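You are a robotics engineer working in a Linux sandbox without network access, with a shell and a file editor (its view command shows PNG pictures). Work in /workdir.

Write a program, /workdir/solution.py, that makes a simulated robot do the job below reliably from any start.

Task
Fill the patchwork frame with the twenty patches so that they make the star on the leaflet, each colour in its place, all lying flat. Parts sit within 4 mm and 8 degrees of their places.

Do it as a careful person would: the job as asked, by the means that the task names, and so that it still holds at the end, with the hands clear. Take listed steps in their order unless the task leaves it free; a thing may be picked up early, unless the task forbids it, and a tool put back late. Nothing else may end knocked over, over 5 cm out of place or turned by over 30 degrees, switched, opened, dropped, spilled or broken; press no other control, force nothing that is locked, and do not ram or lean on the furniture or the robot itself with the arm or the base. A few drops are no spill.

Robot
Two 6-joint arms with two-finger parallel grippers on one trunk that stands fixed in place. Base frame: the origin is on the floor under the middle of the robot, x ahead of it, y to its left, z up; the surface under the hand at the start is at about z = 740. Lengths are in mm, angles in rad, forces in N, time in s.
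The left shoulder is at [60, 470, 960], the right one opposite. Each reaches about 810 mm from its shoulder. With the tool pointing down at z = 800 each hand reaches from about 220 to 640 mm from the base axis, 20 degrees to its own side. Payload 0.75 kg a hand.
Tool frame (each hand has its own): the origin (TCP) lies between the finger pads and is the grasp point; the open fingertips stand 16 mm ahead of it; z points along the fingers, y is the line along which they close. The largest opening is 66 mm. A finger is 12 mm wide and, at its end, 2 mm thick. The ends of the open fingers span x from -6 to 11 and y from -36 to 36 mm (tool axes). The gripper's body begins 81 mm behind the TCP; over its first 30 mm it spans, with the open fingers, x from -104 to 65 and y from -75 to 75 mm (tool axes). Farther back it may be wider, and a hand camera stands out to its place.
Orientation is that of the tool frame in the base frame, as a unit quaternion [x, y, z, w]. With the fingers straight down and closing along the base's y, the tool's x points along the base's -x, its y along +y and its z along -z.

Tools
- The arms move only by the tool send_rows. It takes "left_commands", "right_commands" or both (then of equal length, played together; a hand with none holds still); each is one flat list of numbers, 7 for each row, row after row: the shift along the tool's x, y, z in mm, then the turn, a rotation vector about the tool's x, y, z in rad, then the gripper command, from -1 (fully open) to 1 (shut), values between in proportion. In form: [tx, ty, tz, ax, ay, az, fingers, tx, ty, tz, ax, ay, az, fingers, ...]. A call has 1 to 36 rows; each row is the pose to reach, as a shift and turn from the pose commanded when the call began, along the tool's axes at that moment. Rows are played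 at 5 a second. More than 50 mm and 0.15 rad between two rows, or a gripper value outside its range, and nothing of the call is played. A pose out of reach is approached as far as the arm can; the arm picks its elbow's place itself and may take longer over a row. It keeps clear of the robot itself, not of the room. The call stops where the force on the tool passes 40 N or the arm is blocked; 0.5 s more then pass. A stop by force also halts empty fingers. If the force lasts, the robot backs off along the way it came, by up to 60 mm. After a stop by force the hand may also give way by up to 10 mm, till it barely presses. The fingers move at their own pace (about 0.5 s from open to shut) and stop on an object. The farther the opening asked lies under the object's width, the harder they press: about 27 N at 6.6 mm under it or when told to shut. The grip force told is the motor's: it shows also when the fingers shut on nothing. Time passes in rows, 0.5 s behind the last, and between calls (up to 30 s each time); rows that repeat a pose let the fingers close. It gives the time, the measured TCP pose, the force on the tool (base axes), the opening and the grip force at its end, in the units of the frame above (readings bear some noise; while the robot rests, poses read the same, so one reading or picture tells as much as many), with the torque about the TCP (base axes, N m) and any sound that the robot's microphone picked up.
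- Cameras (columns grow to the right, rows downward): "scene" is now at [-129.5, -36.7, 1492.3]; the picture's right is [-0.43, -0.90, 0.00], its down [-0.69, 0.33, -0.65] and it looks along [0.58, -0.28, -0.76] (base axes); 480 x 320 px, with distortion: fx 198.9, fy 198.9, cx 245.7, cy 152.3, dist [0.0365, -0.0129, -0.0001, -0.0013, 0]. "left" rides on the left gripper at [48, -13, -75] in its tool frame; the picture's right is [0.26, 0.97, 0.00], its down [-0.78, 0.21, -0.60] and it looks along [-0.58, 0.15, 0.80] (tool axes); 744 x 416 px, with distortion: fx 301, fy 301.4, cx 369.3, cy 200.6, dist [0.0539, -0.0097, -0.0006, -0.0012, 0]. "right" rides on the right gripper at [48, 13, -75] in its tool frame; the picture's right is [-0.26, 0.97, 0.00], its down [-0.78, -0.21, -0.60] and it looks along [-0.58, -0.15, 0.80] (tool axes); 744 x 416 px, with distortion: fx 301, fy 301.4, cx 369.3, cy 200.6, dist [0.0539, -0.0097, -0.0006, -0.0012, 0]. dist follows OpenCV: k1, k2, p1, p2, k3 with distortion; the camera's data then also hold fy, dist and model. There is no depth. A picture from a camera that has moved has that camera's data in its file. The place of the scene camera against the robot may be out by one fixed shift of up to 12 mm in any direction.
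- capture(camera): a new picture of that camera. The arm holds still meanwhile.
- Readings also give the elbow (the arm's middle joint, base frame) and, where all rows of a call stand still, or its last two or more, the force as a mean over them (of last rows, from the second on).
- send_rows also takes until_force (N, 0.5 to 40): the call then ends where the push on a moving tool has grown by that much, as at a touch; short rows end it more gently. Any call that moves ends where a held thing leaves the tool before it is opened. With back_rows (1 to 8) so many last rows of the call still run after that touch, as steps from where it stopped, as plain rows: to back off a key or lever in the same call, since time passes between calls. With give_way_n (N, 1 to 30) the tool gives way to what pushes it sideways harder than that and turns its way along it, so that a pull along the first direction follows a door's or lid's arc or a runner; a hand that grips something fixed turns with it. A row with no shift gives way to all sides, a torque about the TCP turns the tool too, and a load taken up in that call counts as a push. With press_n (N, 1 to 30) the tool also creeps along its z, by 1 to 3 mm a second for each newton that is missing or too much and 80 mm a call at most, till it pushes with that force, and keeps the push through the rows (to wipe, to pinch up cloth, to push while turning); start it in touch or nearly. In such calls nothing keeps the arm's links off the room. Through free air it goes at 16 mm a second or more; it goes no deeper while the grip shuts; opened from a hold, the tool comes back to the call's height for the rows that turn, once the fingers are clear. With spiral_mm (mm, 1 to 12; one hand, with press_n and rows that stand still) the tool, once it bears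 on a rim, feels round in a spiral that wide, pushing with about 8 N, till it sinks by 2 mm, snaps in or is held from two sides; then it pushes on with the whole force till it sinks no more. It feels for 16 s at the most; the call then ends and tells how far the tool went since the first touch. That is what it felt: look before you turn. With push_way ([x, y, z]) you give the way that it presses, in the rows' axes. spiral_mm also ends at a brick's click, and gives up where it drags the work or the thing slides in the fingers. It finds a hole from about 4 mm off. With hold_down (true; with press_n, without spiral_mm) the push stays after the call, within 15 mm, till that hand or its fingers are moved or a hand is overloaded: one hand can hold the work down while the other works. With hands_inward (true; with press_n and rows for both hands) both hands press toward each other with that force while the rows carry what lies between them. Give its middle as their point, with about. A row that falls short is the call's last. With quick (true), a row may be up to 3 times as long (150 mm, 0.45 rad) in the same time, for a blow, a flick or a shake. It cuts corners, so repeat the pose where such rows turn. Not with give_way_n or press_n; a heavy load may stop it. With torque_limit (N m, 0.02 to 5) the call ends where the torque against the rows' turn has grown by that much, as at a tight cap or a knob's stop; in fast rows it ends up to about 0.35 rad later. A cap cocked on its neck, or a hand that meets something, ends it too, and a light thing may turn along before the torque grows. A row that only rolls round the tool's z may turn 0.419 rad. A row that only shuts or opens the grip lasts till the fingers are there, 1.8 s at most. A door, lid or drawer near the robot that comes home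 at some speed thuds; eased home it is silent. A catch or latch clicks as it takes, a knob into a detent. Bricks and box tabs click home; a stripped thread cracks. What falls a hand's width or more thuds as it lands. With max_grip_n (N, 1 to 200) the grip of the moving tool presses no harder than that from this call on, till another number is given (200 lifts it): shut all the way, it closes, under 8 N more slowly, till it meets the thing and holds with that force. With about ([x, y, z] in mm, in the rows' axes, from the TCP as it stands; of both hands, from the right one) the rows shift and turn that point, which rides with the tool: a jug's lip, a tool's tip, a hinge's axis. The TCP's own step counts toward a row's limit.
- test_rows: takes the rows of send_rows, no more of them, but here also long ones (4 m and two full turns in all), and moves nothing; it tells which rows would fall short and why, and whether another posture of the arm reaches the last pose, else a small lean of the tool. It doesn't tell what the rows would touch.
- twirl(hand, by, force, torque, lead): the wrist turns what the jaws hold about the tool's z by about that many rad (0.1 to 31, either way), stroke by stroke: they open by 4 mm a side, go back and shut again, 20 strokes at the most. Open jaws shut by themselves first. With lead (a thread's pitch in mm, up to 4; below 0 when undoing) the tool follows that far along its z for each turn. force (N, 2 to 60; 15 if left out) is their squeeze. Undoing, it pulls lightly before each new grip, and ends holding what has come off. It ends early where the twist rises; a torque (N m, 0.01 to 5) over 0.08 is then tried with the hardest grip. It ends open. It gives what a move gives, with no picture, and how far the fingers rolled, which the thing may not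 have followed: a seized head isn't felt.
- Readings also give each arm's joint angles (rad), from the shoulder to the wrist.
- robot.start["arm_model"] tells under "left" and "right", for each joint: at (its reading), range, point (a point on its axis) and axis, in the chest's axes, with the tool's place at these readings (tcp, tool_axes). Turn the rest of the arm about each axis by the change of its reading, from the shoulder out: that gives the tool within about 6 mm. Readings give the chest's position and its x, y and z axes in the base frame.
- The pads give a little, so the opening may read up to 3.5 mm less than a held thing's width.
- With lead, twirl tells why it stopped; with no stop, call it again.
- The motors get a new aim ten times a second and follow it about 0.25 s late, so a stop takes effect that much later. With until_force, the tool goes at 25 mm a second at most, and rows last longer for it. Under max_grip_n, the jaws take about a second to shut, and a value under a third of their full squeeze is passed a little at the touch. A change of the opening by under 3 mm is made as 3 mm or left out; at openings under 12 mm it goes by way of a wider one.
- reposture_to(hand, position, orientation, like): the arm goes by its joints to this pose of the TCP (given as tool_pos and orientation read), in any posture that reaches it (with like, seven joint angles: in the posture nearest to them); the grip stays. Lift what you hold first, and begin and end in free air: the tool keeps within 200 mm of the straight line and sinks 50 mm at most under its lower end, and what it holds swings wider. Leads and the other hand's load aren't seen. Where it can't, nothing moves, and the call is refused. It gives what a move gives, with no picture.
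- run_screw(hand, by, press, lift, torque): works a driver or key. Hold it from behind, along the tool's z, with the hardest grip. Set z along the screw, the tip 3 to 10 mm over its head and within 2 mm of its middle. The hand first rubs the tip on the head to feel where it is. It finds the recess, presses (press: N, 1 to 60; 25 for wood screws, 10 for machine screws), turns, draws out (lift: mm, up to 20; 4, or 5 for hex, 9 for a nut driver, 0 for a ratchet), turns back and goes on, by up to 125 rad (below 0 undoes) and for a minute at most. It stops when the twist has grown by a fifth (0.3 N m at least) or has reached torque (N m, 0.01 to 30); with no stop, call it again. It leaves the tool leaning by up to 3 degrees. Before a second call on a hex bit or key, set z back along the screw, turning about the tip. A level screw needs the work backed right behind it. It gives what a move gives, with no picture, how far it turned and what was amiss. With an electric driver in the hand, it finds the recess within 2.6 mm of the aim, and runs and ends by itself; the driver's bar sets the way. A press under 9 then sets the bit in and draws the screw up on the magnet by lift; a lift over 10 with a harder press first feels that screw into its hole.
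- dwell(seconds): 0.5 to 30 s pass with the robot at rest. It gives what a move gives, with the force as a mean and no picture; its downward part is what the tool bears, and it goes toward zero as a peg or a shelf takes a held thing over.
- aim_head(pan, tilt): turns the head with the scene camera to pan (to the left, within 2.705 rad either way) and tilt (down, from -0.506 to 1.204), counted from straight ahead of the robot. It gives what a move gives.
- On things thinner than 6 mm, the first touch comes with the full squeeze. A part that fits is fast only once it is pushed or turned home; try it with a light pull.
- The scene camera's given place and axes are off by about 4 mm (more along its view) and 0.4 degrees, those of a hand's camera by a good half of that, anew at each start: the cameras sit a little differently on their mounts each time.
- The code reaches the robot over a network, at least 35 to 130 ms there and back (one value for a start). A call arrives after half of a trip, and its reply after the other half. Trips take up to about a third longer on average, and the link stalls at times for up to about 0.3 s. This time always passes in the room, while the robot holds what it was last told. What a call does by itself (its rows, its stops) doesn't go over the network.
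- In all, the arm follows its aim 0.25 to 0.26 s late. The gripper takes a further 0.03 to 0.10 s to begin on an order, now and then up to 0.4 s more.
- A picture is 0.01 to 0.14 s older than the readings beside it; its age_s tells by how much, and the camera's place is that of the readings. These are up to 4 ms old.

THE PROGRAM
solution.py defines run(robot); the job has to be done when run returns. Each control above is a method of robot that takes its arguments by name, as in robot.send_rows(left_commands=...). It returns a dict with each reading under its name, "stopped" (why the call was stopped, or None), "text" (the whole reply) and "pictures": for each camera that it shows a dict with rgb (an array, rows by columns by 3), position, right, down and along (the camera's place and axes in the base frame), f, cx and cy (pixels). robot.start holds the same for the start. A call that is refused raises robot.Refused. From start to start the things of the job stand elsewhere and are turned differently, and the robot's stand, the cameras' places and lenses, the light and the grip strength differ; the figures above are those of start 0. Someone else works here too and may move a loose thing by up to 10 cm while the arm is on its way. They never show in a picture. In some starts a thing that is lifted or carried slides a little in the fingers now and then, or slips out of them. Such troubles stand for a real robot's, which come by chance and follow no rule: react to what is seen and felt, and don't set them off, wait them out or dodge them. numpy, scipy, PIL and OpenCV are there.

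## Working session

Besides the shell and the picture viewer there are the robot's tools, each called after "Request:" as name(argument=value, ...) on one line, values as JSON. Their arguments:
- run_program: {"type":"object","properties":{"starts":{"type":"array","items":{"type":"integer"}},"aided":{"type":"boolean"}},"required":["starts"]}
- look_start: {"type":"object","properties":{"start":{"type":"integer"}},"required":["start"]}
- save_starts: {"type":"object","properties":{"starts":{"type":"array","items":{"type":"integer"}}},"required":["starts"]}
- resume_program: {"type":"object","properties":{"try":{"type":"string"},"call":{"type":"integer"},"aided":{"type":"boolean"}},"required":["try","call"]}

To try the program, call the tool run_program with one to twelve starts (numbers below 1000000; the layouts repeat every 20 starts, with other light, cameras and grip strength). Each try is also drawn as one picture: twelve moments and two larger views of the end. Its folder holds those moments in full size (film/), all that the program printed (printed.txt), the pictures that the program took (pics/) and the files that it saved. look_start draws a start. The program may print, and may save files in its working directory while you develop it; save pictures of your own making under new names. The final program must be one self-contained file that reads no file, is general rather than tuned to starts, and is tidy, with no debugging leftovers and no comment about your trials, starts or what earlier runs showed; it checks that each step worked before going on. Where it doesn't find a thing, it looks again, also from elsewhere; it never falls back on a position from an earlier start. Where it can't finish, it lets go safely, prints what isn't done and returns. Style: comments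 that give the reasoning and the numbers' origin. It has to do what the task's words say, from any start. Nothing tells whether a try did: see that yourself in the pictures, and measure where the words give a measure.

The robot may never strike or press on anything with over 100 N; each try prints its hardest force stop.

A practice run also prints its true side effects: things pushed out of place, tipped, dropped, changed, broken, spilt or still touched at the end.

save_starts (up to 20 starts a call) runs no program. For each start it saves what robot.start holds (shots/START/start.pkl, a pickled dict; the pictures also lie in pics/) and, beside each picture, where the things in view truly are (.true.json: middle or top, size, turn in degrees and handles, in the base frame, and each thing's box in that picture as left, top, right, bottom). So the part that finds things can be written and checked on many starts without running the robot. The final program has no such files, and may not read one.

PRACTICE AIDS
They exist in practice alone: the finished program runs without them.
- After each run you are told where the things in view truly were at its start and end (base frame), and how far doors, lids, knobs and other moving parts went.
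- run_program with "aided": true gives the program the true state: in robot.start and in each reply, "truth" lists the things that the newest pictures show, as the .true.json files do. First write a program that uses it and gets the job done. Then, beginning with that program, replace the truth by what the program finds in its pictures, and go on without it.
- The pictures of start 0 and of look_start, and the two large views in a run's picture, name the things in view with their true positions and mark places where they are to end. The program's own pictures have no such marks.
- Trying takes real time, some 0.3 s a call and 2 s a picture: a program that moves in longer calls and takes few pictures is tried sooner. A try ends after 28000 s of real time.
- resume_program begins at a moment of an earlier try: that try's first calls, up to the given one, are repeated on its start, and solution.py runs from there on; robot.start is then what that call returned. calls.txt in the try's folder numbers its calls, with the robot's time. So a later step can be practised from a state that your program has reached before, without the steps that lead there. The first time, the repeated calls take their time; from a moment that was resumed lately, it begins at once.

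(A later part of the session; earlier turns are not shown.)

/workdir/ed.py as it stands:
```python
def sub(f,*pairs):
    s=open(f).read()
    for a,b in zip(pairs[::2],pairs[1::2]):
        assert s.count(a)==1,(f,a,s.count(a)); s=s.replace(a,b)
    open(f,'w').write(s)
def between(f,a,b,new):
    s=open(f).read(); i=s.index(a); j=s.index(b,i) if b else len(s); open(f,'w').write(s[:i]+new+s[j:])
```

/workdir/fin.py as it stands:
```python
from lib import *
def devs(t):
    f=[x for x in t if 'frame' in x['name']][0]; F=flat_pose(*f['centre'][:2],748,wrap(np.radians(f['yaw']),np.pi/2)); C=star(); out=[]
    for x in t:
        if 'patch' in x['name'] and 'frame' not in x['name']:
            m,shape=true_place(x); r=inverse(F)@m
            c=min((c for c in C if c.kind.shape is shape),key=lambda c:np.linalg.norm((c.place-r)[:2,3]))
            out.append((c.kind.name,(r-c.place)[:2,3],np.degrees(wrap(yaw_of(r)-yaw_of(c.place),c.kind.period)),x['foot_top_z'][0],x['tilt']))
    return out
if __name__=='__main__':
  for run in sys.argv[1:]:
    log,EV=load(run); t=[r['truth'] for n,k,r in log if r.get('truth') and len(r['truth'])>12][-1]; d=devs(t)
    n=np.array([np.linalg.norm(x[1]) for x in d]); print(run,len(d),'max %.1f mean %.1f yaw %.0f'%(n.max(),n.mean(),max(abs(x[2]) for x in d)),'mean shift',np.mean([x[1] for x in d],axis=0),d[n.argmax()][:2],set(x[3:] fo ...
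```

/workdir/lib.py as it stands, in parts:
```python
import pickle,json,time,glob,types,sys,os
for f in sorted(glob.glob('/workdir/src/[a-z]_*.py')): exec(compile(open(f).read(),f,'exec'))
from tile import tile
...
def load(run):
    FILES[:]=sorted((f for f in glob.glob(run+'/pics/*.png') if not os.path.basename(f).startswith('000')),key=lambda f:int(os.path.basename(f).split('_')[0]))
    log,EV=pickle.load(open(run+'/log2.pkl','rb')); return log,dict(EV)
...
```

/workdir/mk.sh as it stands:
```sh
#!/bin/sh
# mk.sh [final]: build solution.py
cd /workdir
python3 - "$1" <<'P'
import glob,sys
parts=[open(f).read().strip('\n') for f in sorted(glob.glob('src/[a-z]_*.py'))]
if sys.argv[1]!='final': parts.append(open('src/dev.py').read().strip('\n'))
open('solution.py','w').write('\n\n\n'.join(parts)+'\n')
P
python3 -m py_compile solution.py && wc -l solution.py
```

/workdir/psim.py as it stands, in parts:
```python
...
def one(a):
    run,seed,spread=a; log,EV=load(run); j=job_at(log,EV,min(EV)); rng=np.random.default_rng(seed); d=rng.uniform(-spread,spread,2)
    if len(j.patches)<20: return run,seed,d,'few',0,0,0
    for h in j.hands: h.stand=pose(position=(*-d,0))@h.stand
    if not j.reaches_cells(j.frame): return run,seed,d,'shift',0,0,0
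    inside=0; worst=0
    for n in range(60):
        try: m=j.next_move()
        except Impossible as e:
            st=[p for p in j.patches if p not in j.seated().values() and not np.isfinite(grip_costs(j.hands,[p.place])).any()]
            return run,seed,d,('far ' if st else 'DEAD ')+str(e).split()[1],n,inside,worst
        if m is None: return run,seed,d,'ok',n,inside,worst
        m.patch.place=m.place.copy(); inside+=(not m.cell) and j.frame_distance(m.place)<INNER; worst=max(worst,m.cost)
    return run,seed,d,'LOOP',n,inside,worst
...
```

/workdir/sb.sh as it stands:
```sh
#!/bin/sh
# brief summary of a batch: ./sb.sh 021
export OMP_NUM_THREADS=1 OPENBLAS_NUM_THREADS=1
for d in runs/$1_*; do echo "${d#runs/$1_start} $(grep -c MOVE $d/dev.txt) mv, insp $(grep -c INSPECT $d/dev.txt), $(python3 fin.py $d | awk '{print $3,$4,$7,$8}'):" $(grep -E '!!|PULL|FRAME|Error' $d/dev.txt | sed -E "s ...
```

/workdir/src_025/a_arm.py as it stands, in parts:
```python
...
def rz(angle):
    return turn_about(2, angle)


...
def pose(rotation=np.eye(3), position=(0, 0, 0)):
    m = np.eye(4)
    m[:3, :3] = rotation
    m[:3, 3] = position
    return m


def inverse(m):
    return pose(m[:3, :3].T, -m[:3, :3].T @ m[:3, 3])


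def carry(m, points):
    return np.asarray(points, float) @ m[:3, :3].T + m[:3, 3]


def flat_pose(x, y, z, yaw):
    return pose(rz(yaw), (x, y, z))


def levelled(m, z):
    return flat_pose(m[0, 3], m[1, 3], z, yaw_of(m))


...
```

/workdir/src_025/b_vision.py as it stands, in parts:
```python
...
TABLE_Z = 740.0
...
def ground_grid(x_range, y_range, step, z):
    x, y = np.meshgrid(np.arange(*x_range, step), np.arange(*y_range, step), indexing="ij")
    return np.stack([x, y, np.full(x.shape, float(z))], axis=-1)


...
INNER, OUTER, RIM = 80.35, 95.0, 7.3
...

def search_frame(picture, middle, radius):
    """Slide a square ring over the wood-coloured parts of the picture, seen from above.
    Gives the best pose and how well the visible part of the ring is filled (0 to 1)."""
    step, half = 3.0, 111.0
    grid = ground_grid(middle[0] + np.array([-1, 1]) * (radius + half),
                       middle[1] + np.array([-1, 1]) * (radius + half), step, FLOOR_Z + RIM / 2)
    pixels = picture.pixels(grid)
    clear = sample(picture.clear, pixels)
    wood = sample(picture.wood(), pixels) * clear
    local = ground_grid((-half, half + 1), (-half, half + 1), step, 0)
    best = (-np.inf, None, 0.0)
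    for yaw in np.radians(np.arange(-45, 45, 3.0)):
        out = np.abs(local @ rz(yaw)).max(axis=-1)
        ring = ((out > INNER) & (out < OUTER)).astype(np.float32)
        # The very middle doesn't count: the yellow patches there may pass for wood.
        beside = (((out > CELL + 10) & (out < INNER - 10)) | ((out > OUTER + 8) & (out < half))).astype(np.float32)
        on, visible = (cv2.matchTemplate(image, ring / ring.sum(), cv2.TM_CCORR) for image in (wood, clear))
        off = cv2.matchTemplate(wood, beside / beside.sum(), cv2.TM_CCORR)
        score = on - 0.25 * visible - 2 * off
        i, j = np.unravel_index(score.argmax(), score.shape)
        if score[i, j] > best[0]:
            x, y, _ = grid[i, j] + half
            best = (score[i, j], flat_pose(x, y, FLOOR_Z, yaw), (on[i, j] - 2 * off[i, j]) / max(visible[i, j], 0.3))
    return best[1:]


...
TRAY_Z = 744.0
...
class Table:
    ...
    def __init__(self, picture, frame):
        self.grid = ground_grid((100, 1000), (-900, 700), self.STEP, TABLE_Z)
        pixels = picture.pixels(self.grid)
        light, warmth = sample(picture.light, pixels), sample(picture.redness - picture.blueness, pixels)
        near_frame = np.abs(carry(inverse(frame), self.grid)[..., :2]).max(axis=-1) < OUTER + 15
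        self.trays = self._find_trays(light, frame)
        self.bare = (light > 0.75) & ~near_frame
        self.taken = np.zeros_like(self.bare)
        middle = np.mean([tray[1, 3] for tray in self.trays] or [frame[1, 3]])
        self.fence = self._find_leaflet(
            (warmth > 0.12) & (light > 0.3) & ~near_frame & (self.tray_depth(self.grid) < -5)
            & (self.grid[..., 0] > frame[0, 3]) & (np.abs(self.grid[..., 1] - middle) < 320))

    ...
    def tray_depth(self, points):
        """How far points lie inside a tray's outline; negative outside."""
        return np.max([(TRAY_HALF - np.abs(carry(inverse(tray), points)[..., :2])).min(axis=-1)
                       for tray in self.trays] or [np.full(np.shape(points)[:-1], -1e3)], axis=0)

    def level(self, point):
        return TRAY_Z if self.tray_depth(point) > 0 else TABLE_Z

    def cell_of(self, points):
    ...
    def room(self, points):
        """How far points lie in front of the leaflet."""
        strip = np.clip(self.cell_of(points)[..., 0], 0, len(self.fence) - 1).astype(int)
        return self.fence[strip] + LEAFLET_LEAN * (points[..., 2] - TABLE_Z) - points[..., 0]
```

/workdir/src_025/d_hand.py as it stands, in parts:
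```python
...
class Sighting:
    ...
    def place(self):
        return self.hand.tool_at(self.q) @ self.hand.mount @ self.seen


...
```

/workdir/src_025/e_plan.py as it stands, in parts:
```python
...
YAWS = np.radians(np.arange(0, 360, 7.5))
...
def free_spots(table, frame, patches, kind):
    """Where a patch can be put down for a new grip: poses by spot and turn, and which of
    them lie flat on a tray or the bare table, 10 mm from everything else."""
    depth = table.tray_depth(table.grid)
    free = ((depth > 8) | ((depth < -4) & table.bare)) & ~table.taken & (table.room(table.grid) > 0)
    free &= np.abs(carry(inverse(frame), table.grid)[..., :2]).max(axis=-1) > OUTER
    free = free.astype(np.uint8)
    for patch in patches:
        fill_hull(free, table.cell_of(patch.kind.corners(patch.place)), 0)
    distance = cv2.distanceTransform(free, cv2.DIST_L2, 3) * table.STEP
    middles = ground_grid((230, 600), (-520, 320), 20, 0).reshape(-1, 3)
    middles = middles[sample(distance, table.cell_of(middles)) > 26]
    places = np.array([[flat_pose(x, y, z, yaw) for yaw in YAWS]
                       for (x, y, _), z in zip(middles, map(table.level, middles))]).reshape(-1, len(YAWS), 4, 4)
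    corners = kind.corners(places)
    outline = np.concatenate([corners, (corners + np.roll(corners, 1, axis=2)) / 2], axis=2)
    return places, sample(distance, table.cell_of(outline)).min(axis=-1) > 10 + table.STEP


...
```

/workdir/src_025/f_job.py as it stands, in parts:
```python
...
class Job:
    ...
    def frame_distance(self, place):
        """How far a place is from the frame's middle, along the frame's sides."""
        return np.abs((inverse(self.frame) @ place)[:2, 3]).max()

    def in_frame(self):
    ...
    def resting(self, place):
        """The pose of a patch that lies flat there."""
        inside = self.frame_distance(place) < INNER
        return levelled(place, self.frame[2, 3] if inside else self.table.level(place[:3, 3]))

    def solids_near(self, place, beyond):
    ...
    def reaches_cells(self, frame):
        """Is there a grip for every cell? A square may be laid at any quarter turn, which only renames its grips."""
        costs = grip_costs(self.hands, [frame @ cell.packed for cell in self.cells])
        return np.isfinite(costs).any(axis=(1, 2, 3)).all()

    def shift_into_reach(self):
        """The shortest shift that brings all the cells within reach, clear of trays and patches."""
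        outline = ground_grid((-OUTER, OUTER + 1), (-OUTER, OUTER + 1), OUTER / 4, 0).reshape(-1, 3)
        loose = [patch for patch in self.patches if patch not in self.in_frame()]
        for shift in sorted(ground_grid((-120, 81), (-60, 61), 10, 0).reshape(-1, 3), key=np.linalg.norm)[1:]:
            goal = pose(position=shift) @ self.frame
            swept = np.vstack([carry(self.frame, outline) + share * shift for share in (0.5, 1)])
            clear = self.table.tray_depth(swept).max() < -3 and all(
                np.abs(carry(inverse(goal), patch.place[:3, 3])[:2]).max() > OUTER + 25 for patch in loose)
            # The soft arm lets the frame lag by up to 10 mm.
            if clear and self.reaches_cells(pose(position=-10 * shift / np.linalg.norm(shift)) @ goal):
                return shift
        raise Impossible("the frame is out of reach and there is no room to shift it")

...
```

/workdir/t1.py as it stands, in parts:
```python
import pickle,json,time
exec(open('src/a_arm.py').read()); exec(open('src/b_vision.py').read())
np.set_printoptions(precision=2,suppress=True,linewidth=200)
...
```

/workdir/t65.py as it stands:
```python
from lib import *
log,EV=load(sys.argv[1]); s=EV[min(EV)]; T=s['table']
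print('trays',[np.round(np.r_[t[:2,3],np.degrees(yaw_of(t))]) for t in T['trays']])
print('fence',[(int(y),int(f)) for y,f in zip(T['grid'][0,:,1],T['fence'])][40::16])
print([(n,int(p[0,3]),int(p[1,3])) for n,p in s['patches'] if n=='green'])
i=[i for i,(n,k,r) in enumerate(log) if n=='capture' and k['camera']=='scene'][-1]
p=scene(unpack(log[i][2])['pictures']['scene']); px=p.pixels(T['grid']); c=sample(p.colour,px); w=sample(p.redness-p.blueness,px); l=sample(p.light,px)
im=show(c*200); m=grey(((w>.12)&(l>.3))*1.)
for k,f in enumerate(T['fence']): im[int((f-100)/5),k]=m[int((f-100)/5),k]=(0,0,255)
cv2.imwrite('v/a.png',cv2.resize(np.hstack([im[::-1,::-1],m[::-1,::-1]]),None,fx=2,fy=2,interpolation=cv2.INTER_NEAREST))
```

```bash
cd /workdir && export OMP_NUM_THREADS=1 OPENBLAS_NUM_THREADS=1; sed -i "s#glob.glob('/workdir/src/\[a-z\]_\*.py')#glob.glob('/workdir/'+os.environ.get('SRC','src')+'/[a-z]_*.py')#" lib.py; sed -n 2p lib.py; python3 - <<'E'
from ed import *
sub('src/b_vision.py','''    def level(self, point):
        return TRAY_Z if self.tray_depth(point) > 0 else TABLE_Z
''','''    def level(self, point, frame):
        """The height of what a patch would lie on there: the frame's floor, a tray or the table."""
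        if from_middle(frame, point) < INNER:
            return frame[2, 3]
        return TRAY_Z if self.tray_depth(point) > 0 else TABLE_Z
''','''def search_frame(picture, middle, radius):''','''def from_middle(frame, points):
    """How far points are from the frame's middle, along the frame's sides."""
    return np.abs(carry(inverse(frame), points)[..., :2]).max(axis=-1)


def search_frame(picture, middle, radius):''',
'''        near_frame = np.abs(carry(inverse(frame), self.grid)[..., :2]).max(axis=-1) < OUTER + 15
''','''        near_frame = from_middle(frame, self.grid) < OUTER + 15
''')
sub('src/e_plan.py','''    """Where a patch can be put down for a new grip: poses by spot and turn, and which of
    them lie flat on a tray or the bare table, 10 mm from everything else."""
    depth = table.tray_depth(table.grid)
    free = ((depth > 8) | ((depth < -4) & table.bare)) & ~table.taken & (table.room(table.grid) > 0)
    free &= np.abs(carry(inverse(frame), table.grid)[..., :2]).max(axis=-1) > OUTER
    free = free.astype(np.uint8)
''','''    """Where a patch can be put down for a new grip: poses by spot and turn, and which of them lie
    flat, 10 mm from everything else. Besides the trays and the bare table, the frame's floor
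    serves: the frame may cover all the ground that both arms reach."""
    depth, out = table.tray_depth(table.grid), from_middle(frame, table.grid)
    free = ((depth > 8) | ((depth < -4) & table.bare)) & (out > OUTER) & (table.room(table.grid) > 0)
    free = ((free | (out < INNER)) & ~table.taken).astype(np.uint8)
''','''    places = np.array([[flat_pose(x, y, z, yaw) for yaw in YAWS]
                       for (x, y, _), z in zip(middles, map(table.level, middles))]).reshape(-1, len(YAWS), 4, 4)
''','''    middles[:, 2] = [table.level(middle, frame) for middle in middles]
    places = np.array([[flat_pose(*middle, yaw) for yaw in YAWS] for middle in middles]).reshape(-1, len(YAWS), 4, 4)
''')
sub('src/f_job.py','''        """How far a place is from the frame's middle, along the frame's sides."""
        return np.abs((inverse(self.frame) @ place)[:2, 3]).max()
''','''        return from_middle(self.frame, place[:3, 3])
''','''        inside = self.frame_distance(place) < INNER
        return levelled(place, self.frame[2, 3] if inside else self.table.level(place[:3, 3]))
''','''        return levelled(place, self.table.level(place[:3, 3], self.frame))
''','''            clear = self.table.tray_depth(swept).max() < -3 and all(
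                np.abs(carry(inverse(goal), patch.place[:3, 3])[:2]).max() > OUTER + 25 for patch in loose)
''','''            clear = self.table.tray_depth(swept).max() < -3 and all(
                from_middle(goal, patch.place[:3, 3]) > OUTER + 25 for patch in loose)
''')
E
grep -n "\.level(" src/*.py | cut -c1-120; python3 -c "
import psim; print(psim.one(('runs/027_start725',1,0)))"
(SRC=src_025 P=1 python3 psim.py base 15 196; P=1 python3 psim.py floor 15 196) > psim.out 2>&1
```

```text
for f in sorted(glob.glob('/workdir/'+os.environ.get('SRC','src')+'/[a-z]_*.py')): exec(compile(open(f).read(),f,'exec'))
src/e_plan.py:114:    middles[:, 2] = [table.level(middle, frame) for middle in middles]
src/f_job.py:168:        return levelled(place, self.table.level(place[:3, 3], self.frame))
('runs/027_start725', 1, array([0., 0.]), 'ok', 22, np.int64(1), np.float32(4.257046))
Still running in the background as job /tmp/bash_jobs.1000/3e5807c35892 (pid 10931).
```

```bash
cat /workdir/psim.out
```

```text
Counter({'ok': 191, 'DEAD': 5}) moves 23.69 in frame 0.00 1525 s
024_start505 41 [14.  8.] DEAD green 3
027_start725 48 [-3.  3.] DEAD green 3
024_start505 90 [-4.  5.] DEAD green 3
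027_start725 97 [ 5. -2.] DEAD green 3
027_start725 146 [ 9. -4.] DEAD green 3
```

```bash
cd /workdir; tail -n +7 psim.out; python3 - <<'E'
import pickle,numpy as np
for t in('base','floor'):
    R=pickle.load(open('/tmp/psim_%s.pkl'%t,'rb')); w=np.array([r[6] for r in R if r[3]=='ok']); print(t,np.percentile(w,[50,90,99,100]).round(1),[(r[0][-3:],round(float(r[6]),1)) for r in sorted(R,key=lambda r:-r[6])[:8]])
E
```

```text
Counter({'ok': 196}) moves 23.73 in frame 0.30 1895 s
base [ 6.1  8.9 10.6 10.7] [('500', 10.7), ('500', 10.6), ('300', 10.6), ('400', 10.5), ('300', 10.3), ('400', 10.3), ('416', 10.2), ('411', 9.6)]
floor [ 5.3  8.5 10.6 10.7] [('500', 10.7), ('500', 10.6), ('300', 10.6), ('400', 10.5), ('300', 10.3), ('400', 10.3), ('411', 9.6), ('317', 9.5)]
```

```bash
cd /workdir; export OMP_NUM_THREADS=1 OPENBLAS_NUM_THREADS=1; python3 - <<'E'
import pickle,numpy as np,collections
R=pickle.load(open('/tmp/psim_floor.pkl','rb')); D=collections.defaultdict(list)
for r in R: D[int(r[0].split('start')[1])%20].append(r[5])
print({k:round(float(np.mean(v)),1) for k,v in sorted(D.items())})
from ed import *
sub('psim.py',"    if not j.reaches_cells(j.frame): return run,seed,d,'shift',0,0,0\n",'''    if os.environ.get('MOVE'):
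        outline=ground_grid((-OUTER,OUTER+1),(-OUTER,OUTER+1),OUTER/4,0).reshape(-1,3)
        for _ in range(300):
            a=rng.uniform(0,7); sh=rng.uniform(40,100)*np.array([np.cos(a),np.sin(a),0]); F=pose(position=sh)@j.frame@pose(rz(rng.uniform(-.3,.3))); P=carry(F,outline)
            if j.table.tray_depth(P).max()<-2 and P[:,0].min()>j.table.grid[...,0][j.table.bare&(np.abs(j.table.grid[...,1]-F[1,3])<60)].min()-5 and j.table.room(P).min()>0: j.frame=F; break
        d=np.r_[d,j.frame[:2,3]]
    if not j.reaches_cells(j.frame):
        try: j.frame=pose(position=j.shift_into_reach())@j.frame
        except Impossible: return run,seed,d,'DEAD shift',0,0,0
''')
E
./mk.sh; (MOVE=1 P=1 nohup python3 psim.py moved 10 147 > psim2.out 2>&1 &)
```

```text
{0: 0.0, 1: 0.5, 2: 0.1, 3: 0.0, 4: 0.0, 5: 1.0, 6: 0.0, 7: 0.0, 8: 1.8, 9: 0.4, 10: 0.0, 11: 0.0, 12: 0.0, 13: 0.0, 14: 0.0, 15: 0.0, 16: 1.8, 17: 0.0, 18: 0.0, 19: 0.0}
2126 solution.py
```

Request:
run_program(starts=[725,805,825,808,828,848,816,836,856,801,809,829], aided=true)

```text
start 725: the program ran to its end; ended at 1069 s after 519 calls; force stops 0; side effects: none; picture: runs/028_start725/film.png
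truly, at the start (base frame, mm): patchwork frame middle [419.0, -53.0, 748.0], turned -89.0 degrees; square patch middle [492.0, -219.0, 755.0], turned -178.0 degrees; large triangle patch middle [558.0, -353.0, 755.0], turned -91.0 degrees; small triangle patch middle [394.0, -289.0, 755.0], turned 175.0 degrees; small triangle patch middle [319.0, 298.0, 755.0], turned -177.0 degrees; square patch middle [344.0, -219.0, 755.0], turned 178.0 degrees; square patch middle [469.0, 294.0, 755.0], turned 87.0 degrees; large triangle patch middle [577.0, -248.0, 755.0], turned 132.0 degrees; small triangle patch middle [457.0, 223.0, 755.0], turned 53.0 degrees; small triangle patch middle [420.0, -369.0, 755.0], turned -3.0 degrees; square patch middle [324.0, 207.0, 755.0], turned 22.0 degrees; square patch middle [395.0, 297.0, 755.0], turned -90.0 degrees; large triangle patch middle [529.0, 157.0, 755.0], turned -96.0 degrees; small triangle patch middle [416.0, -221.0, 755.0], turned -174.0 degrees; small triangle patch middle [494.0, -369.0, 755.0], turned 5.0 degrees; square patch middle [344.0, -371.0, 755.0], turned -87.0 degrees
truly, at the end (base frame, mm): patchwork frame middle [419.0, -53.0, 748.0], turned -89.0 degrees; square patch middle [359.0, -114.0, 759.0], turned 1.0 degrees; large triangle patch middle [358.0, -53.0, 759.0], turned 91.0 degrees; small triangle patch middle [478.0, -30.0, 759.0], turned -89.0 degrees; small triangle patch middle [480.0, -72.0, 759.0], turned 0.0 degrees; square patch middle [398.0, -32.0, 759.0], turned -90.0 degrees; square patch middle [481.0, -112.0, 759.0], turned -89.0 degrees; large triangle patch middle [419.0, -114.0, 759.0], turned -179.0 degrees; small triangle patch middle [395.0, 8.0, 759.0], turned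 1.0 degrees; small triangle patch middle [398.0, -112.0, 759.0], turned -88.0 degrees; square patch middle [440.0, -31.0, 759.0], turned 91.0 degrees; square patch middle [479.0, 9.0, 759.0], turned 1.0 degrees; large triangle patch middle [480.0, -51.0, 759.0], turned -89.0 degrees; small triangle patch middle [360.0, -75.0, 759.0], turned 91.0 degrees; small triangle patch middle [359.0, -32.0, 759.0], turned -179.0 degrees; square patch middle [440.0, -73.0, 759.0], turned -179.0 degrees
The star is complete.

start 805: the program ran to its end; ended at 1138 s after 549 calls; force stops 0; side effects: none; picture: runs/028_start805/film.png
truly, at the start (base frame, mm): patchwork frame middle [419.0, -53.0, 748.0], turned -89.0 degrees; square patch middle [492.0, -219.0, 755.0], turned -178.0 degrees; large triangle patch middle [558.0, -353.0, 755.0], turned -91.0 degrees; small triangle patch middle [394.0, -289.0, 755.0], turned 175.0 degrees; small triangle patch middle [319.0, 298.0, 755.0], turned -177.0 degrees; square patch middle [344.0, -219.0, 755.0], turned 178.0 degrees; square patch middle [469.0, 294.0, 755.0], turned 87.0 degrees; large triangle patch middle [577.0, -248.0, 755.0], turned 132.0 degrees; small triangle patch middle [457.0, 223.0, 755.0], turned 53.0 degrees; small triangle patch middle [420.0, -369.0, 755.0], turned -3.0 degrees; square patch middle [324.0, 207.0, 755.0], turned 22.0 degrees; square patch middle [395.0, 297.0, 755.0], turned -90.0 degrees; large triangle patch middle [529.0, 157.0, 755.0], turned -96.0 degrees; small triangle patch middle [416.0, -221.0, 755.0], turned -174.0 degrees; small triangle patch middle [494.0, -369.0, 755.0], turned 5.0 degrees; square patch middle [344.0, -371.0, 755.0], turned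 -87.0 degrees
truly, at the end (base frame, mm): patchwork frame middle [419.0, -53.0, 748.0], turned -89.0 degrees; square patch middle [358.0, -114.0, 759.0], turned 1.0 degrees; large triangle patch middle [357.0, -55.0, 759.0], turned 91.0 degrees; small triangle patch middle [396.0, 6.0, 759.0], turned 0.0 degrees; small triangle patch middle [479.0, -74.0, 759.0], turned 1.0 degrees; square patch middle [397.0, -33.0, 759.0], turned -89.0 degrees; square patch middle [479.0, 8.0, 759.0], turned -179.0 degrees; large triangle patch middle [418.0, -114.0, 759.0], turned -179.0 degrees; small triangle patch middle [478.0, -32.0, 759.0], turned -89.0 degrees; small triangle patch middle [397.0, -114.0, 759.0], turned -90.0 degrees; square patch middle [399.0, -74.0, 759.0], turned -179.0 degrees; square patch middle [480.0, -113.0, 759.0], turned -89.0 degrees; large triangle patch middle [479.0, -53.0, 759.0], turned -89.0 degrees; small triangle patch middle [358.0, -75.0, 759.0], turned 91.0 degrees; small triangle patch middle [358.0, -33.0, 759.0], turned -179.0 degrees; square patch middle [439.0, -74.0, 759.0], turned -179.0 degrees
The star is complete.

start 825: the program ran to its end; ended at 1257 s after 596 calls; force stops 0; side effects: none; picture: runs/028_start825/film.png
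truly, at the start (base frame, mm): patchwork frame middle [419.0, -53.0, 748.0], turned -89.0 degrees; square patch middle [492.0, -219.0, 755.0], turned -178.0 degrees; large triangle patch middle [558.0, -353.0, 755.0], turned -91.0 degrees; small triangle patch middle [394.0, -289.0, 755.0], turned 175.0 degrees; small triangle patch middle [319.0, 298.0, 755.0], turned -177.0 degrees; square patch middle [344.0, -219.0, 755.0], turned 178.0 degrees; square patch middle [469.0, 294.0, 755.0], turned 87.0 degrees; large triangle patch middle [577.0, -248.0, 755.0], turned 132.0 degrees; small triangle patch middle [457.0, 223.0, 755.0], turned 53.0 degrees; small triangle patch middle [420.0, -369.0, 755.0], turned -3.0 degrees; square patch middle [324.0, 207.0, 755.0], turned 22.0 degrees; square patch middle [395.0, 297.0, 755.0], turned -90.0 degrees; large triangle patch middle [529.0, 157.0, 755.0], turned -96.0 degrees; small triangle patch middle [416.0, -221.0, 755.0], turned -174.0 degrees; small triangle patch middle [494.0, -369.0, 755.0], turned 5.0 degrees; square patch middle [344.0, -371.0, 755.0], turned -87.0 degrees
truly, at the end (base frame, mm): patchwork frame middle [420.0, -53.0, 748.0], turned -89.0 degrees; square patch middle [361.0, -114.0, 759.0], turned 1.0 degrees; large triangle patch middle [358.0, -54.0, 759.0], turned 91.0 degrees; small triangle patch middle [480.0, -32.0, 759.0], turned -89.0 degrees; small triangle patch middle [481.0, -74.0, 759.0], turned 1.0 degrees; square patch middle [399.0, -31.0, 759.0], turned -89.0 degrees; square patch middle [481.0, -113.0, 759.0], turned 91.0 degrees; large triangle patch middle [421.0, -114.0, 759.0], turned -179.0 degrees; small triangle patch middle [397.0, 8.0, 759.0], turned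 1.0 degrees; small triangle patch middle [400.0, -112.0, 759.0], turned -88.0 degrees; square patch middle [400.0, -73.0, 759.0], turned -179.0 degrees; square patch middle [479.0, 9.0, 759.0], turned 1.0 degrees; large triangle patch middle [481.0, -53.0, 759.0], turned -89.0 degrees; small triangle patch middle [360.0, -75.0, 759.0], turned 92.0 degrees; small triangle patch middle [360.0, -33.0, 759.0], turned -179.0 degrees; square patch middle [440.0, -73.0, 759.0], turned -179.0 degrees
The star is complete.

start 808: the program ran to its end; ended at 1264 s after 612 calls; force stops 0; side effects: none; picture: runs/028_start808/film.png
truly, at the start (base frame, mm): patchwork frame middle [352.0, -90.0, 748.0], turned 88.0 degrees; square patch middle [456.0, -268.0, 755.0], turned -177.0 degrees; large triangle patch middle [470.0, -413.0, 755.0], turned 65.0 degrees; small triangle patch middle [312.0, -349.0, 755.0], turned -82.0 degrees; small triangle patch middle [307.0, 239.0, 755.0], turned -177.0 degrees; square patch middle [308.0, -271.0, 755.0], turned 180.0 degrees; square patch middle [457.0, 236.0, 755.0], turned 88.0 degrees; large triangle patch middle [522.0, -285.0, 755.0], turned -95.0 degrees; small triangle patch middle [304.0, 168.0, 755.0], turned 89.0 degrees; small triangle patch middle [387.0, -420.0, 755.0], turned -2.0 degrees; square patch middle [377.0, 87.0, 755.0], turned 172.0 degrees; square patch middle [383.0, 239.0, 755.0], turned -90.0 degrees; large triangle patch middle [518.0, 100.0, 755.0], turned -96.0 degrees; small triangle patch middle [380.0, -272.0, 755.0], turned -173.0 degrees; small triangle patch middle [456.0, -327.0, 755.0], turned 113.0 degrees; square patch middle [540.0, -374.0, 755.0],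 turned 61.0 degrees
truly, at the end (base frame, mm): patchwork frame middle [354.0, -89.0, 748.0], turned 88.0 degrees; square patch middle [412.0, -151.0, 759.0], turned 88.0 degrees; large triangle patch middle [415.0, -93.0, 759.0], turned -92.0 degrees; small triangle patch middle [374.0, -150.0, 759.0], turned 178.0 degrees; small triangle patch middle [330.0, -148.0, 759.0], turned -91.0 degrees; square patch middle [374.0, -111.0, 759.0], turned 89.0 degrees; square patch middle [295.0, -26.0, 759.0], turned 88.0 degrees; large triangle patch middle [356.0, -28.0, 759.0], turned -2.0 degrees; small triangle patch middle [335.0, -29.0, 759.0], turned -2.0 degrees; small triangle patch middle [377.0, -29.0, 759.0], turned 88.0 degrees; square patch middle [332.0, -109.0, 759.0], turned -91.0 degrees; square patch middle [292.0, -147.0, 759.0], turned -2.0 degrees; large triangle patch middle [353.0, -150.0, 759.0], turned 178.0 degrees; small triangle patch middle [413.0, -69.0, 759.0], turned -91.0 degrees; small triangle patch middle [413.0, -113.0, 759.0], turned -2.0 degrees; square patch middle [334.0, -68.0, 759.0], turned 88.0 degrees
The star is complete.

start 828: the program ran to its end; ended at 1045 s after 514 calls; force stops 0; side effects: none; picture: runs/028_start828/film.png
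truly, at the start (base frame, mm): patchwork frame middle [352.0, -90.0, 748.0], turned 88.0 degrees; square patch middle [456.0, -268.0, 755.0], turned -177.0 degrees; large triangle patch middle [470.0, -414.0, 755.0], turned 65.0 degrees; small triangle patch middle [312.0, -349.0, 755.0], turned -82.0 degrees; small triangle patch middle [307.0, 239.0, 755.0], turned -177.0 degrees; square patch middle [308.0, -271.0, 755.0], turned 180.0 degrees; square patch middle [457.0, 236.0, 755.0], turned 88.0 degrees; large triangle patch middle [522.0, -285.0, 755.0], turned -95.0 degrees; small triangle patch middle [304.0, 168.0, 755.0], turned 89.0 degrees; small triangle patch middle [387.0, -420.0, 755.0], turned -2.0 degrees; square patch middle [377.0, 87.0, 755.0], turned 172.0 degrees; square patch middle [383.0, 239.0, 755.0], turned -90.0 degrees; large triangle patch middle [518.0, 100.0, 755.0], turned -96.0 degrees; small triangle patch middle [380.0, -272.0, 755.0], turned -173.0 degrees; small triangle patch middle [456.0, -328.0, 755.0], turned 113.0 degrees; square patch middle [540.0, -374.0, 755.0], turned 61.0 degrees
truly, at the end (base frame, mm): patchwork frame middle [351.0, -91.0, 748.0], turned 89.0 degrees; square patch middle [293.0, -30.0, 759.0], turned -92.0 degrees; large triangle patch middle [412.0, -93.0, 759.0], turned -91.0 degrees; small triangle patch middle [371.0, -152.0, 759.0], turned 179.0 degrees; small triangle patch middle [328.0, -151.0, 759.0], turned -91.0 degrees; square patch middle [371.0, -114.0, 759.0], turned 90.0 degrees; square patch middle [289.0, -151.0, 759.0], turned -91.0 degrees; large triangle patch middle [353.0, -30.0, 759.0], turned -1.0 degrees; small triangle patch middle [331.0, -32.0, 759.0], turned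 -1.0 degrees; small triangle patch middle [375.0, -32.0, 759.0], turned 90.0 degrees; square patch middle [330.0, -111.0, 759.0], turned -91.0 degrees; square patch middle [413.0, -32.0, 759.0], turned 0.0 degrees; large triangle patch middle [350.0, -153.0, 759.0], turned 179.0 degrees; small triangle patch middle [412.0, -71.0, 759.0], turned -90.0 degrees; small triangle patch middle [412.0, -115.0, 759.0], turned -1.0 degrees; square patch middle [331.0, -71.0, 759.0], turned 89.0 degrees
The star is complete.

start 848: the program ran to its end; ended at 1003 s after 476 calls; force stops 0; side effects: none; picture: runs/028_start848/film.png
truly, at the start (base frame, mm): patchwork frame middle [352.0, -90.0, 748.0], turned 88.0 degrees; square patch middle [456.0, -268.0, 755.0], turned -177.0 degrees; large triangle patch middle [470.0, -414.0, 755.0], turned 65.0 degrees; small triangle patch middle [312.0, -349.0, 755.0], turned -82.0 degrees; small triangle patch middle [307.0, 239.0, 755.0], turned -177.0 degrees; square patch middle [308.0, -271.0, 755.0], turned 180.0 degrees; square patch middle [457.0, 236.0, 755.0], turned 88.0 degrees; large triangle patch middle [522.0, -285.0, 755.0], turned -95.0 degrees; small triangle patch middle [304.0, 168.0, 755.0], turned 89.0 degrees; small triangle patch middle [387.0, -420.0, 755.0], turned -2.0 degrees; square patch middle [377.0, 87.0, 755.0], turned 172.0 degrees; square patch middle [383.0, 239.0, 755.0], turned -90.0 degrees; large triangle patch middle [518.0, 100.0, 755.0], turned -96.0 degrees; small triangle patch middle [380.0, -272.0, 755.0], turned -173.0 degrees; small triangle patch middle [456.0, -328.0, 755.0], turned 113.0 degrees; square patch middle [540.0, -374.0, 755.0],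 turned 61.0 degrees
truly, at the end (base frame, mm): patchwork frame middle [352.0, -90.0, 748.0], turned 88.0 degrees; square patch middle [410.0, -153.0, 759.0], turned 88.0 degrees; large triangle patch middle [413.0, -92.0, 759.0], turned -92.0 degrees; small triangle patch middle [372.0, -151.0, 759.0], turned 178.0 degrees; small triangle patch middle [328.0, -150.0, 759.0], turned -93.0 degrees; square patch middle [371.0, -113.0, 759.0], turned 89.0 degrees; square patch middle [293.0, -28.0, 759.0], turned 88.0 degrees; large triangle patch middle [353.0, -30.0, 759.0], turned -2.0 degrees; small triangle patch middle [332.0, -29.0, 759.0], turned -1.0 degrees; small triangle patch middle [376.0, -30.0, 759.0], turned 89.0 degrees; square patch middle [330.0, -111.0, 759.0], turned -92.0 degrees; square patch middle [289.0, -149.0, 759.0], turned 88.0 degrees; large triangle patch middle [350.0, -151.0, 759.0], turned 179.0 degrees; small triangle patch middle [413.0, -71.0, 759.0], turned -93.0 degrees; small triangle patch middle [411.0, -115.0, 759.0], turned -2.0 degrees; square patch middle [331.0, -69.0, 759.0], turned 89.0 degrees
The star is complete.

start 816: the program ran to its end; ended at 379 s after 161 calls; force stops 0; side effects: none; picture: runs/028_start816/film.png
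truly, at the start (base frame, mm): patchwork frame middle [431.0, -125.0, 748.0], turned -89.0 degrees; square patch middle [491.0, -323.0, 755.0], turned -177.0 degrees; large triangle patch middle [562.0, -472.0, 755.0], turned 113.0 degrees; small triangle patch middle [347.0, -403.0, 755.0], turned -82.0 degrees; small triangle patch middle [327.0, 198.0, 755.0], turned -176.0 degrees; square patch middle [343.0, -326.0, 755.0], turned 180.0 degrees; square patch middle [477.0, 197.0, 755.0], turned 89.0 degrees; large triangle patch middle [578.0, -322.0, 755.0], turned 118.0 degrees; small triangle patch middle [325.0, 126.0, 755.0], turned 90.0 degrees; small triangle patch middle [423.0, -474.0, 755.0], turned -2.0 degrees; square patch middle [402.0, 70.0, 755.0], turned 7.0 degrees; square patch middle [403.0, 199.0, 755.0], turned -89.0 degrees; large triangle patch middle [540.0, 62.0, 755.0], turned -95.0 degrees; small triangle patch middle [415.0, -326.0, 755.0], turned -173.0 degrees; small triangle patch middle [496.0, -472.0, 755.0], turned 6.0 degrees; square patch middle [347.0, -478.0, 755.0], turned -86.0 degrees
truly, at the end (base frame, mm): patchwork frame middle [431.0, -125.0, 748.0], turned -89.0 degrees; square patch middle [369.0, -66.0, 759.0], turned -89.0 degrees; large triangle patch middle [562.0, -472.0, 755.0], turned 113.0 degrees; small triangle patch middle [347.0, -403.0, 755.0], turned -82.0 degrees; small triangle patch middle [327.0, 198.0, 755.0], turned -176.0 degrees; square patch middle [343.0, -326.0, 755.0], turned 180.0 degrees; square patch middle [372.0, -186.0, 759.0], turned -89.0 degrees; large triangle patch middle [578.0, -322.0, 755.0], turned 118.0 degrees; small triangle patch middle [325.0, 126.0, 755.0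], turned 90.0 degrees; small triangle patch middle [423.0, -474.0, 755.0], turned -2.0 degrees; square patch middle [402.0, 70.0, 755.0], turned 7.0 degrees; square patch middle [491.0, -63.0, 759.0], turned 1.0 degrees; large triangle patch middle [540.0, 62.0, 755.0], turned -95.0 degrees; small triangle patch middle [415.0, -326.0, 755.0], turned -173.0 degrees; small triangle patch middle [496.0, -472.0, 755.0], turned 6.0 degrees; square patch middle [347.0, -478.0, 755.0], turned -86.0 degrees
Not done: a green patch or its cell is out of reach. Patches not in place: 1 green, 4 cream, 4 pink, 4 blue, 2 yellow, 2 red.

start 836: the program ran to its end; ended at 1309 s after 618 calls; force stops 0; side effects: none; picture: runs/028_start836/film.png
truly, at the start (base frame, mm): patchwork frame middle [431.0, -125.0, 748.0], turned -89.0 degrees; square patch middle [491.0, -323.0, 755.0], turned -177.0 degrees; large triangle patch middle [562.0, -472.0, 755.0], turned 113.0 degrees; small triangle patch middle [347.0, -403.0, 755.0], turned -82.0 degrees; small triangle patch middle [327.0, 198.0, 755.0], turned -176.0 degrees; square patch middle [343.0, -326.0, 755.0], turned 180.0 degrees; square patch middle [477.0, 197.0, 755.0], turned 89.0 degrees; large triangle patch middle [578.0, -322.0, 755.0], turned 118.0 degrees; small triangle patch middle [325.0, 126.0, 755.0], turned 90.0 degrees; small triangle patch middle [423.0, -474.0, 755.0], turned -2.0 degrees; square patch middle [402.0, 70.0, 755.0], turned 7.0 degrees; square patch middle [403.0, 199.0, 755.0], turned -89.0 degrees; large triangle patch middle [540.0, 62.0, 755.0], turned -95.0 degrees; small triangle patch middle [415.0, -326.0, 755.0], turned -173.0 degrees; small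 triangle patch middle [496.0, -472.0, 755.0], turned 6.0 degrees; square patch middle [347.0, -478.0, 755.0], turned -86.0 degrees
truly, at the end (base frame, mm): patchwork frame middle [431.0, -124.0, 748.0], turned -89.0 degrees; square patch middle [369.0, -65.0, 759.0], turned -89.0 degrees; large triangle patch middle [492.0, -123.0, 759.0], turned -89.0 degrees; small triangle patch middle [454.0, -184.0, 759.0], turned -179.0 degrees; small triangle patch middle [411.0, -184.0, 759.0], turned -88.0 degrees; square patch middle [411.0, -104.0, 759.0], turned -89.0 degrees; square patch middle [371.0, -186.0, 759.0], turned -89.0 degrees; large triangle patch middle [370.0, -126.0, 759.0], turned 91.0 degrees; small triangle patch middle [372.0, -148.0, 759.0], turned 91.0 degrees; small triangle patch middle [371.0, -103.0, 759.0], turned -179.0 degrees; square patch middle [412.0, -144.0, 759.0], turned -179.0 degrees; square patch middle [490.0, -63.0, 759.0], turned 1.0 degrees; large triangle patch middle [433.0, -186.0, 759.0], turned -179.0 degrees; small triangle patch middle [491.0, -101.0, 759.0], turned -89.0 degrees; small triangle patch middle [493.0, -145.0, 759.0], turned 1.0 degrees; square patch middle [452.0, -144.0, 759.0], turned -179.0 degrees
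The star is complete.

start 856: the program ran to its end; ended at 1129 s after 538 calls; force stops 0; side effects: none; picture: runs/028_start856/film.png
truly, at the start (base frame, mm): patchwork frame middle [431.0, -125.0, 748.0], turned -89.0 degrees; square patch middle [491.0, -323.0, 755.0], turned -177.0 degrees; large triangle patch middle [562.0, -472.0, 755.0], turned 113.0 degrees; small triangle patch middle [347.0, -403.0, 755.0], turned -82.0 degrees; small triangle patch middle [327.0, 198.0, 755.0], turned -176.0 degrees; square patch middle [343.0, -326.0, 755.0], turned 180.0 degrees; square patch middle [477.0, 197.0, 755.0], turned 89.0 degrees; large triangle patch middle [578.0, -322.0, 755.0], turned 118.0 degrees; small triangle patch middle [325.0, 126.0, 755.0], turned 90.0 degrees; small triangle patch middle [423.0, -474.0, 755.0], turned -2.0 degrees; square patch middle [402.0, 70.0, 755.0], turned 7.0 degrees; square patch middle [403.0, 199.0, 755.0], turned -89.0 degrees; large triangle patch middle [540.0, 62.0, 755.0], turned -95.0 degrees; small triangle patch middle [415.0, -326.0, 755.0], turned -173.0 degrees; small triangle patch middle [496.0, -472.0, 755.0], turned 6.0 degrees; square patch middle [347.0, -478.0, 755.0], turned -86.0 degrees
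truly, at the end (base frame, mm): patchwork frame middle [431.0, -125.0, 748.0], turned -89.0 degrees; square patch middle [369.0, -65.0, 759.0], turned -89.0 degrees; large triangle patch middle [492.0, -124.0, 759.0], turned -89.0 degrees; small triangle patch middle [452.0, -184.0, 759.0], turned -178.0 degrees; small triangle patch middle [409.0, -185.0, 759.0], turned -88.0 degrees; square patch middle [408.0, -104.0, 759.0], turned -89.0 degrees; square patch middle [371.0, -187.0, 759.0], turned -89.0 degrees; large triangle patch middle [370.0, -126.0, 759.0], turned 91.0 degrees; small triangle patch middle [371.0, -148.0, 759.0], turned 91.0 degrees; small triangle patch middle [370.0, -104.0, 759.0], turned -179.0 degrees; square patch middle [410.0, -145.0, 759.0], turned -179.0 degrees; square patch middle [490.0, -63.0, 759.0], turned 2.0 degrees; large triangle patch middle [430.0, -186.0, 759.0], turned -178.0 degrees; small triangle patch middle [407.0, -65.0, 759.0], turned 2.0 degrees; small triangle patch middle [492.0, -146.0, 759.0], turned 1.0 degrees; square patch middle [451.0, -145.0, 759.0], turned -179.0 degrees
The star is complete.

start 801: the program ran to its end; ended at 1223 s after 592 calls; force stops 0; side effects: none; picture: runs/028_start801/film.png
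truly, at the start (base frame, mm): patchwork frame middle [337.0, -74.0, 748.0], turned 92.0 degrees; square patch middle [442.0, -269.0, 755.0], turned -178.0 degrees; large triangle patch middle [508.0, -403.0, 755.0], turned -91.0 degrees; small triangle patch middle [296.0, -347.0, 755.0], turned -83.0 degrees; small triangle patch middle [292.0, 239.0, 755.0], turned -174.0 degrees; square patch middle [294.0, -269.0, 755.0], turned 178.0 degrees; square patch middle [442.0, 241.0, 755.0], turned 90.0 degrees; large triangle patch middle [508.0, -287.0, 755.0], turned -96.0 degrees; small triangle patch middle [292.0, 167.0, 755.0], turned 91.0 degrees; small triangle patch middle [370.0, -419.0, 755.0], turned -3.0 degrees; square patch middle [373.0, 118.0, 755.0], turned 10.0 degrees; square patch middle [368.0, 241.0, 755.0], turned -87.0 degrees; large triangle patch middle [508.0, 107.0, 755.0], turned -94.0 degrees; small triangle patch middle [366.0, -271.0, 755.0], turned -174.0 degrees; small triangle patch middle [438.0, -379.0, 755.0], turned 139.0 degrees; square patch middle [294.0, -421.0, 755.0], turned -87.0 degrees
truly, at the end (base frame, mm): patchwork frame middle [416.0, -77.0, 748.0], turned 93.0 degrees; square patch middle [353.0, -19.0, 759.0], turned -87.0 degrees; large triangle patch middle [355.0, -79.0, 759.0], turned 93.0 degrees; small triangle patch middle [440.0, -135.0, 759.0], turned -177.0 degrees; small triangle patch middle [436.0, -15.0, 759.0], turned 92.0 degrees; square patch middle [395.0, -55.0, 759.0], turned -88.0 degrees; square patch middle [479.0, -134.0, 759.0], turned 3.0 degrees; large triangle patch middle [419.0, -137.0, 759.0], turned -177.0 degrees; small triangle patch middle [357.0, -100.0, 759.0],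 turned 93.0 degrees; small triangle patch middle [355.0, -57.0, 759.0], turned -177.0 degrees; square patch middle [397.0, -96.0, 759.0], turned 93.0 degrees; square patch middle [358.0, -140.0, 759.0], turned 93.0 degrees; large triangle patch middle [477.0, -72.0, 759.0], turned -87.0 degrees; small triangle patch middle [394.0, -17.0, 759.0], turned 3.0 degrees; small triangle patch middle [478.0, -94.0, 759.0], turned 2.0 degrees; square patch middle [437.0, -94.0, 759.0], turned -178.0 degrees
The star is complete.

start 809: the program ran to its end; ended at 1006 s after 492 calls; force stops 0; side effects: none; picture: runs/028_start809/film.png
truly, at the start (base frame, mm): patchwork frame middle [421.0, -37.0, 748.0], turned -86.0 degrees; square patch middle [444.0, -221.0, 755.0], turned 179.0 degrees; large triangle patch middle [454.0, -301.0, 755.0], turned 22.0 degrees; small triangle patch middle [295.0, -291.0, 755.0], turned -86.0 degrees; small triangle patch middle [292.0, 289.0, 755.0], turned -174.0 degrees; square patch middle [286.0, -218.0, 755.0], turned 23.0 degrees; square patch middle [442.0, 291.0, 755.0], turned 90.0 degrees; large triangle patch middle [517.0, -219.0, 755.0], turned 178.0 degrees; small triangle patch middle [292.0, 217.0, 755.0], turned 91.0 degrees; small triangle patch middle [365.0, -367.0, 755.0], turned -6.0 degrees; square patch middle [381.0, 117.0, 755.0], turned -171.0 degrees; square patch middle [368.0, 291.0, 755.0], turned -87.0 degrees; large triangle patch middle [508.0, 157.0, 755.0], turned -94.0 degrees; small triangle patch middle [369.0, -219.0, 755.0], turned -177.0 degrees; small triangle patch middle [438.0, -370.0, 755.0], turned 2.0 degrees; square patch middle [289.0, -365.0, 755.0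], turned -90.0 degrees
truly, at the end (base frame, mm): patchwork frame middle [421.0, -36.0, 748.0], turned -85.0 degrees; square patch middle [365.0, -101.0, 759.0], turned 5.0 degrees; large triangle patch middle [427.0, -97.0, 759.0], turned -176.0 degrees; small triangle patch middle [479.0, -10.0, 759.0], turned -85.0 degrees; small triangle patch middle [483.0, -51.0, 759.0], turned 5.0 degrees; square patch middle [399.0, -18.0, 759.0], turned -175.0 degrees; square patch middle [476.0, 29.0, 759.0], turned -175.0 degrees; large triangle patch middle [360.0, -41.0, 759.0], turned 94.0 degrees; small triangle patch middle [395.0, 22.0, 759.0], turned 5.0 degrees; small triangle patch middle [404.0, -99.0, 759.0], turned -87.0 degrees; square patch middle [440.0, -13.0, 759.0], turned -85.0 degrees; square patch middle [486.0, -92.0, 759.0], turned 5.0 degrees; large triangle patch middle [416.0, 25.0, 759.0], turned 5.0 degrees; small triangle patch middle [363.0, -63.0, 759.0], turned 95.0 degrees; small triangle patch middle [360.0, -20.0, 759.0], turned -175.0 degrees; square patch middle [444.0, -56.0, 759.0], turned -176.0 degrees
The star is complete.

start 829: the program ran to its end; ended at 1026 s after 505 calls; force stops 0; side effects: none; picture: runs/028_start829/film.png
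truly, at the start (base frame, mm): patchwork frame middle [421.0, -37.0, 748.0], turned -86.0 degrees; square patch middle [444.0, -221.0, 755.0], turned 179.0 degrees; large triangle patch middle [454.0, -301.0, 755.0], turned 22.0 degrees; small triangle patch middle [295.0, -291.0, 755.0], turned -86.0 degrees; small triangle patch middle [292.0, 289.0, 755.0], turned -174.0 degrees; square patch middle [286.0, -218.0, 755.0], turned 23.0 degrees; square patch middle [442.0, 291.0, 755.0], turned 90.0 degrees; large triangle patch middle [517.0, -219.0, 755.0], turned 178.0 degrees; small triangle patch middle [292.0, 217.0, 755.0], turned 91.0 degrees; small triangle patch middle [365.0, -367.0, 755.0], turned -6.0 degrees; square patch middle [381.0, 117.0, 755.0], turned -171.0 degrees; square patch middle [368.0, 291.0, 755.0], turned -87.0 degrees; large triangle patch middle [508.0, 157.0, 755.0], turned -94.0 degrees; small triangle patch middle [369.0, -219.0, 755.0], turned -177.0 degrees; small triangle patch middle [438.0, -370.0, 755.0], turned 2.0 degrees; square patch middle [289.0, -365.0, 755.0], turned -90.0 degrees
truly, at the end (base frame, mm): patchwork frame middle [421.0, -37.0, 748.0], turned -85.0 degrees; square patch middle [365.0, -103.0, 759.0], turned 5.0 degrees; large triangle patch middle [427.0, -98.0, 759.0], turned -175.0 degrees; small triangle patch middle [480.0, -12.0, 759.0], turned -85.0 degrees; small triangle patch middle [483.0, -55.0, 759.0], turned 4.0 degrees; square patch middle [399.0, -19.0, 759.0], turned -176.0 degrees; square patch middle [477.0, 28.0, 759.0], turned -176.0 degrees; large triangle patch middle [361.0, -43.0, 759.0], turned 95.0 degrees; small triangle patch middle [394.0, 21.0, 759.0], turned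 4.0 degrees; small triangle patch middle [404.0, -100.0, 759.0], turned -86.0 degrees; square patch middle [440.0, -14.0, 759.0], turned -85.0 degrees; square patch middle [487.0, -93.0, 759.0], turned 5.0 degrees; large triangle patch middle [415.0, 24.0, 759.0], turned 5.0 degrees; small triangle patch middle [364.0, -65.0, 759.0], turned 95.0 degrees; small triangle patch middle [360.0, -21.0, 759.0], turned -175.0 degrees; square patch middle [443.0, -57.0, 759.0], turned -175.0 degrees
The star is complete.
```

```bash
cd /workdir; export OMP_NUM_THREADS=1 OPENBLAS_NUM_THREADS=1; ./sb.sh 028; grep -E "survey|MOVE|!!|note|HUNT" runs/028_start816/dev.txt | cut -c1-170; cat psim2.out; python3 t65.py runs/028_start816
```

```text
725 23 mv, insp 1, max 3.1 yaw 1: 408 pink patch has shifted;
801 25 mv, insp 1, max 3.1 yaw 1:
805 24 mv, insp 1, max 2.4 yaw 1: 325 blue patch has shifted;
808 27 mv, insp 5, max 2.2 yaw 1:
809 22 mv, insp 1, max 2.3 yaw 2:
816 5 mv, insp 0, max 311.8 yaw 177: 157 green gone;160 next_move Impossible('a green patch ;
825 26 mv, insp 3, max 2.6 yaw 1:
828 24 mv, insp 1, max 3.1 yaw 1: 103 green gone;
829 22 mv, insp 1, max 2.5 yaw 1:
836 28 mv, insp 3, max 2.8 yaw 1:
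848 22 mv, insp 1, max 2.3 yaw 1: 134 green patch has shifted;
856 24 mv, insp 1, max 3.0 yaw 1:
  78   206 survey [ 427.3 -126.5  747.8    1.3] [4, 4, 4, 4, 2, 2] [ 13.    5.5   1.6 -34.7  10.7 -22. ] [ 18.4   0.3   3.6 -53.5  21.5 -29.2]
  78   206 == MOVE right green [ 488.3 -323.8  744.     3.7] -> cell 5 [365.3 -67.2 747.8  91.3] grip -0 lean -0 cost 0.0
  97   243 == MOVE left green [398.7 197.4 744.    1.7] -> cell 0 [486.9 -64.7 747.6  91.3] grip 30 lean 30 cost 4.0
 115   278 == MOVE left green [473.  196.1 744.   -1. ] -> spot [470.  60. 744.   0.] grip -75 lean -8 cost 6.4
 129   305 == MOVE right green [468.6  61.4 743.3   0.1] -> cell 10 [ 368.2 -188.8  747.6 -178.6] grip -135 lean 25 cost 3.0
 152   352 == MOVE left green [627.5 153.8 740.   19.7] -> spot [ 390.  -120.   747.6   15. ] grip 120 lean 25 cost 7.4
 155   363 HUNT green [627.5 153.8] (50, 140)
 157   370    note green flat [719.6 124.6 740.   30.3] tilt 0
 157   370 !! confirm Setback('a green patch is not where it was')
 160   374 !! next_move Impossible('a green patch or its cell is out of reach')
trays [array([ 455., -405.,    2.]), array([435., 125.,  -1.])]
fence [(-700, 780), (-620, 780), (-540, 780), (-460, 629), (-380, 637), (-300, 645), (-220, 653), (-140, 662), (-60, 670), (20, 678), (100, 749), (180, 694), (260, 780), (340, 780), (420, 780), (500, 780), (580, 780), (660, 780)]
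[('green', 398, 197), ('green', 473, 196), ('green', 488, -323), ('green', 627, 153)]
```

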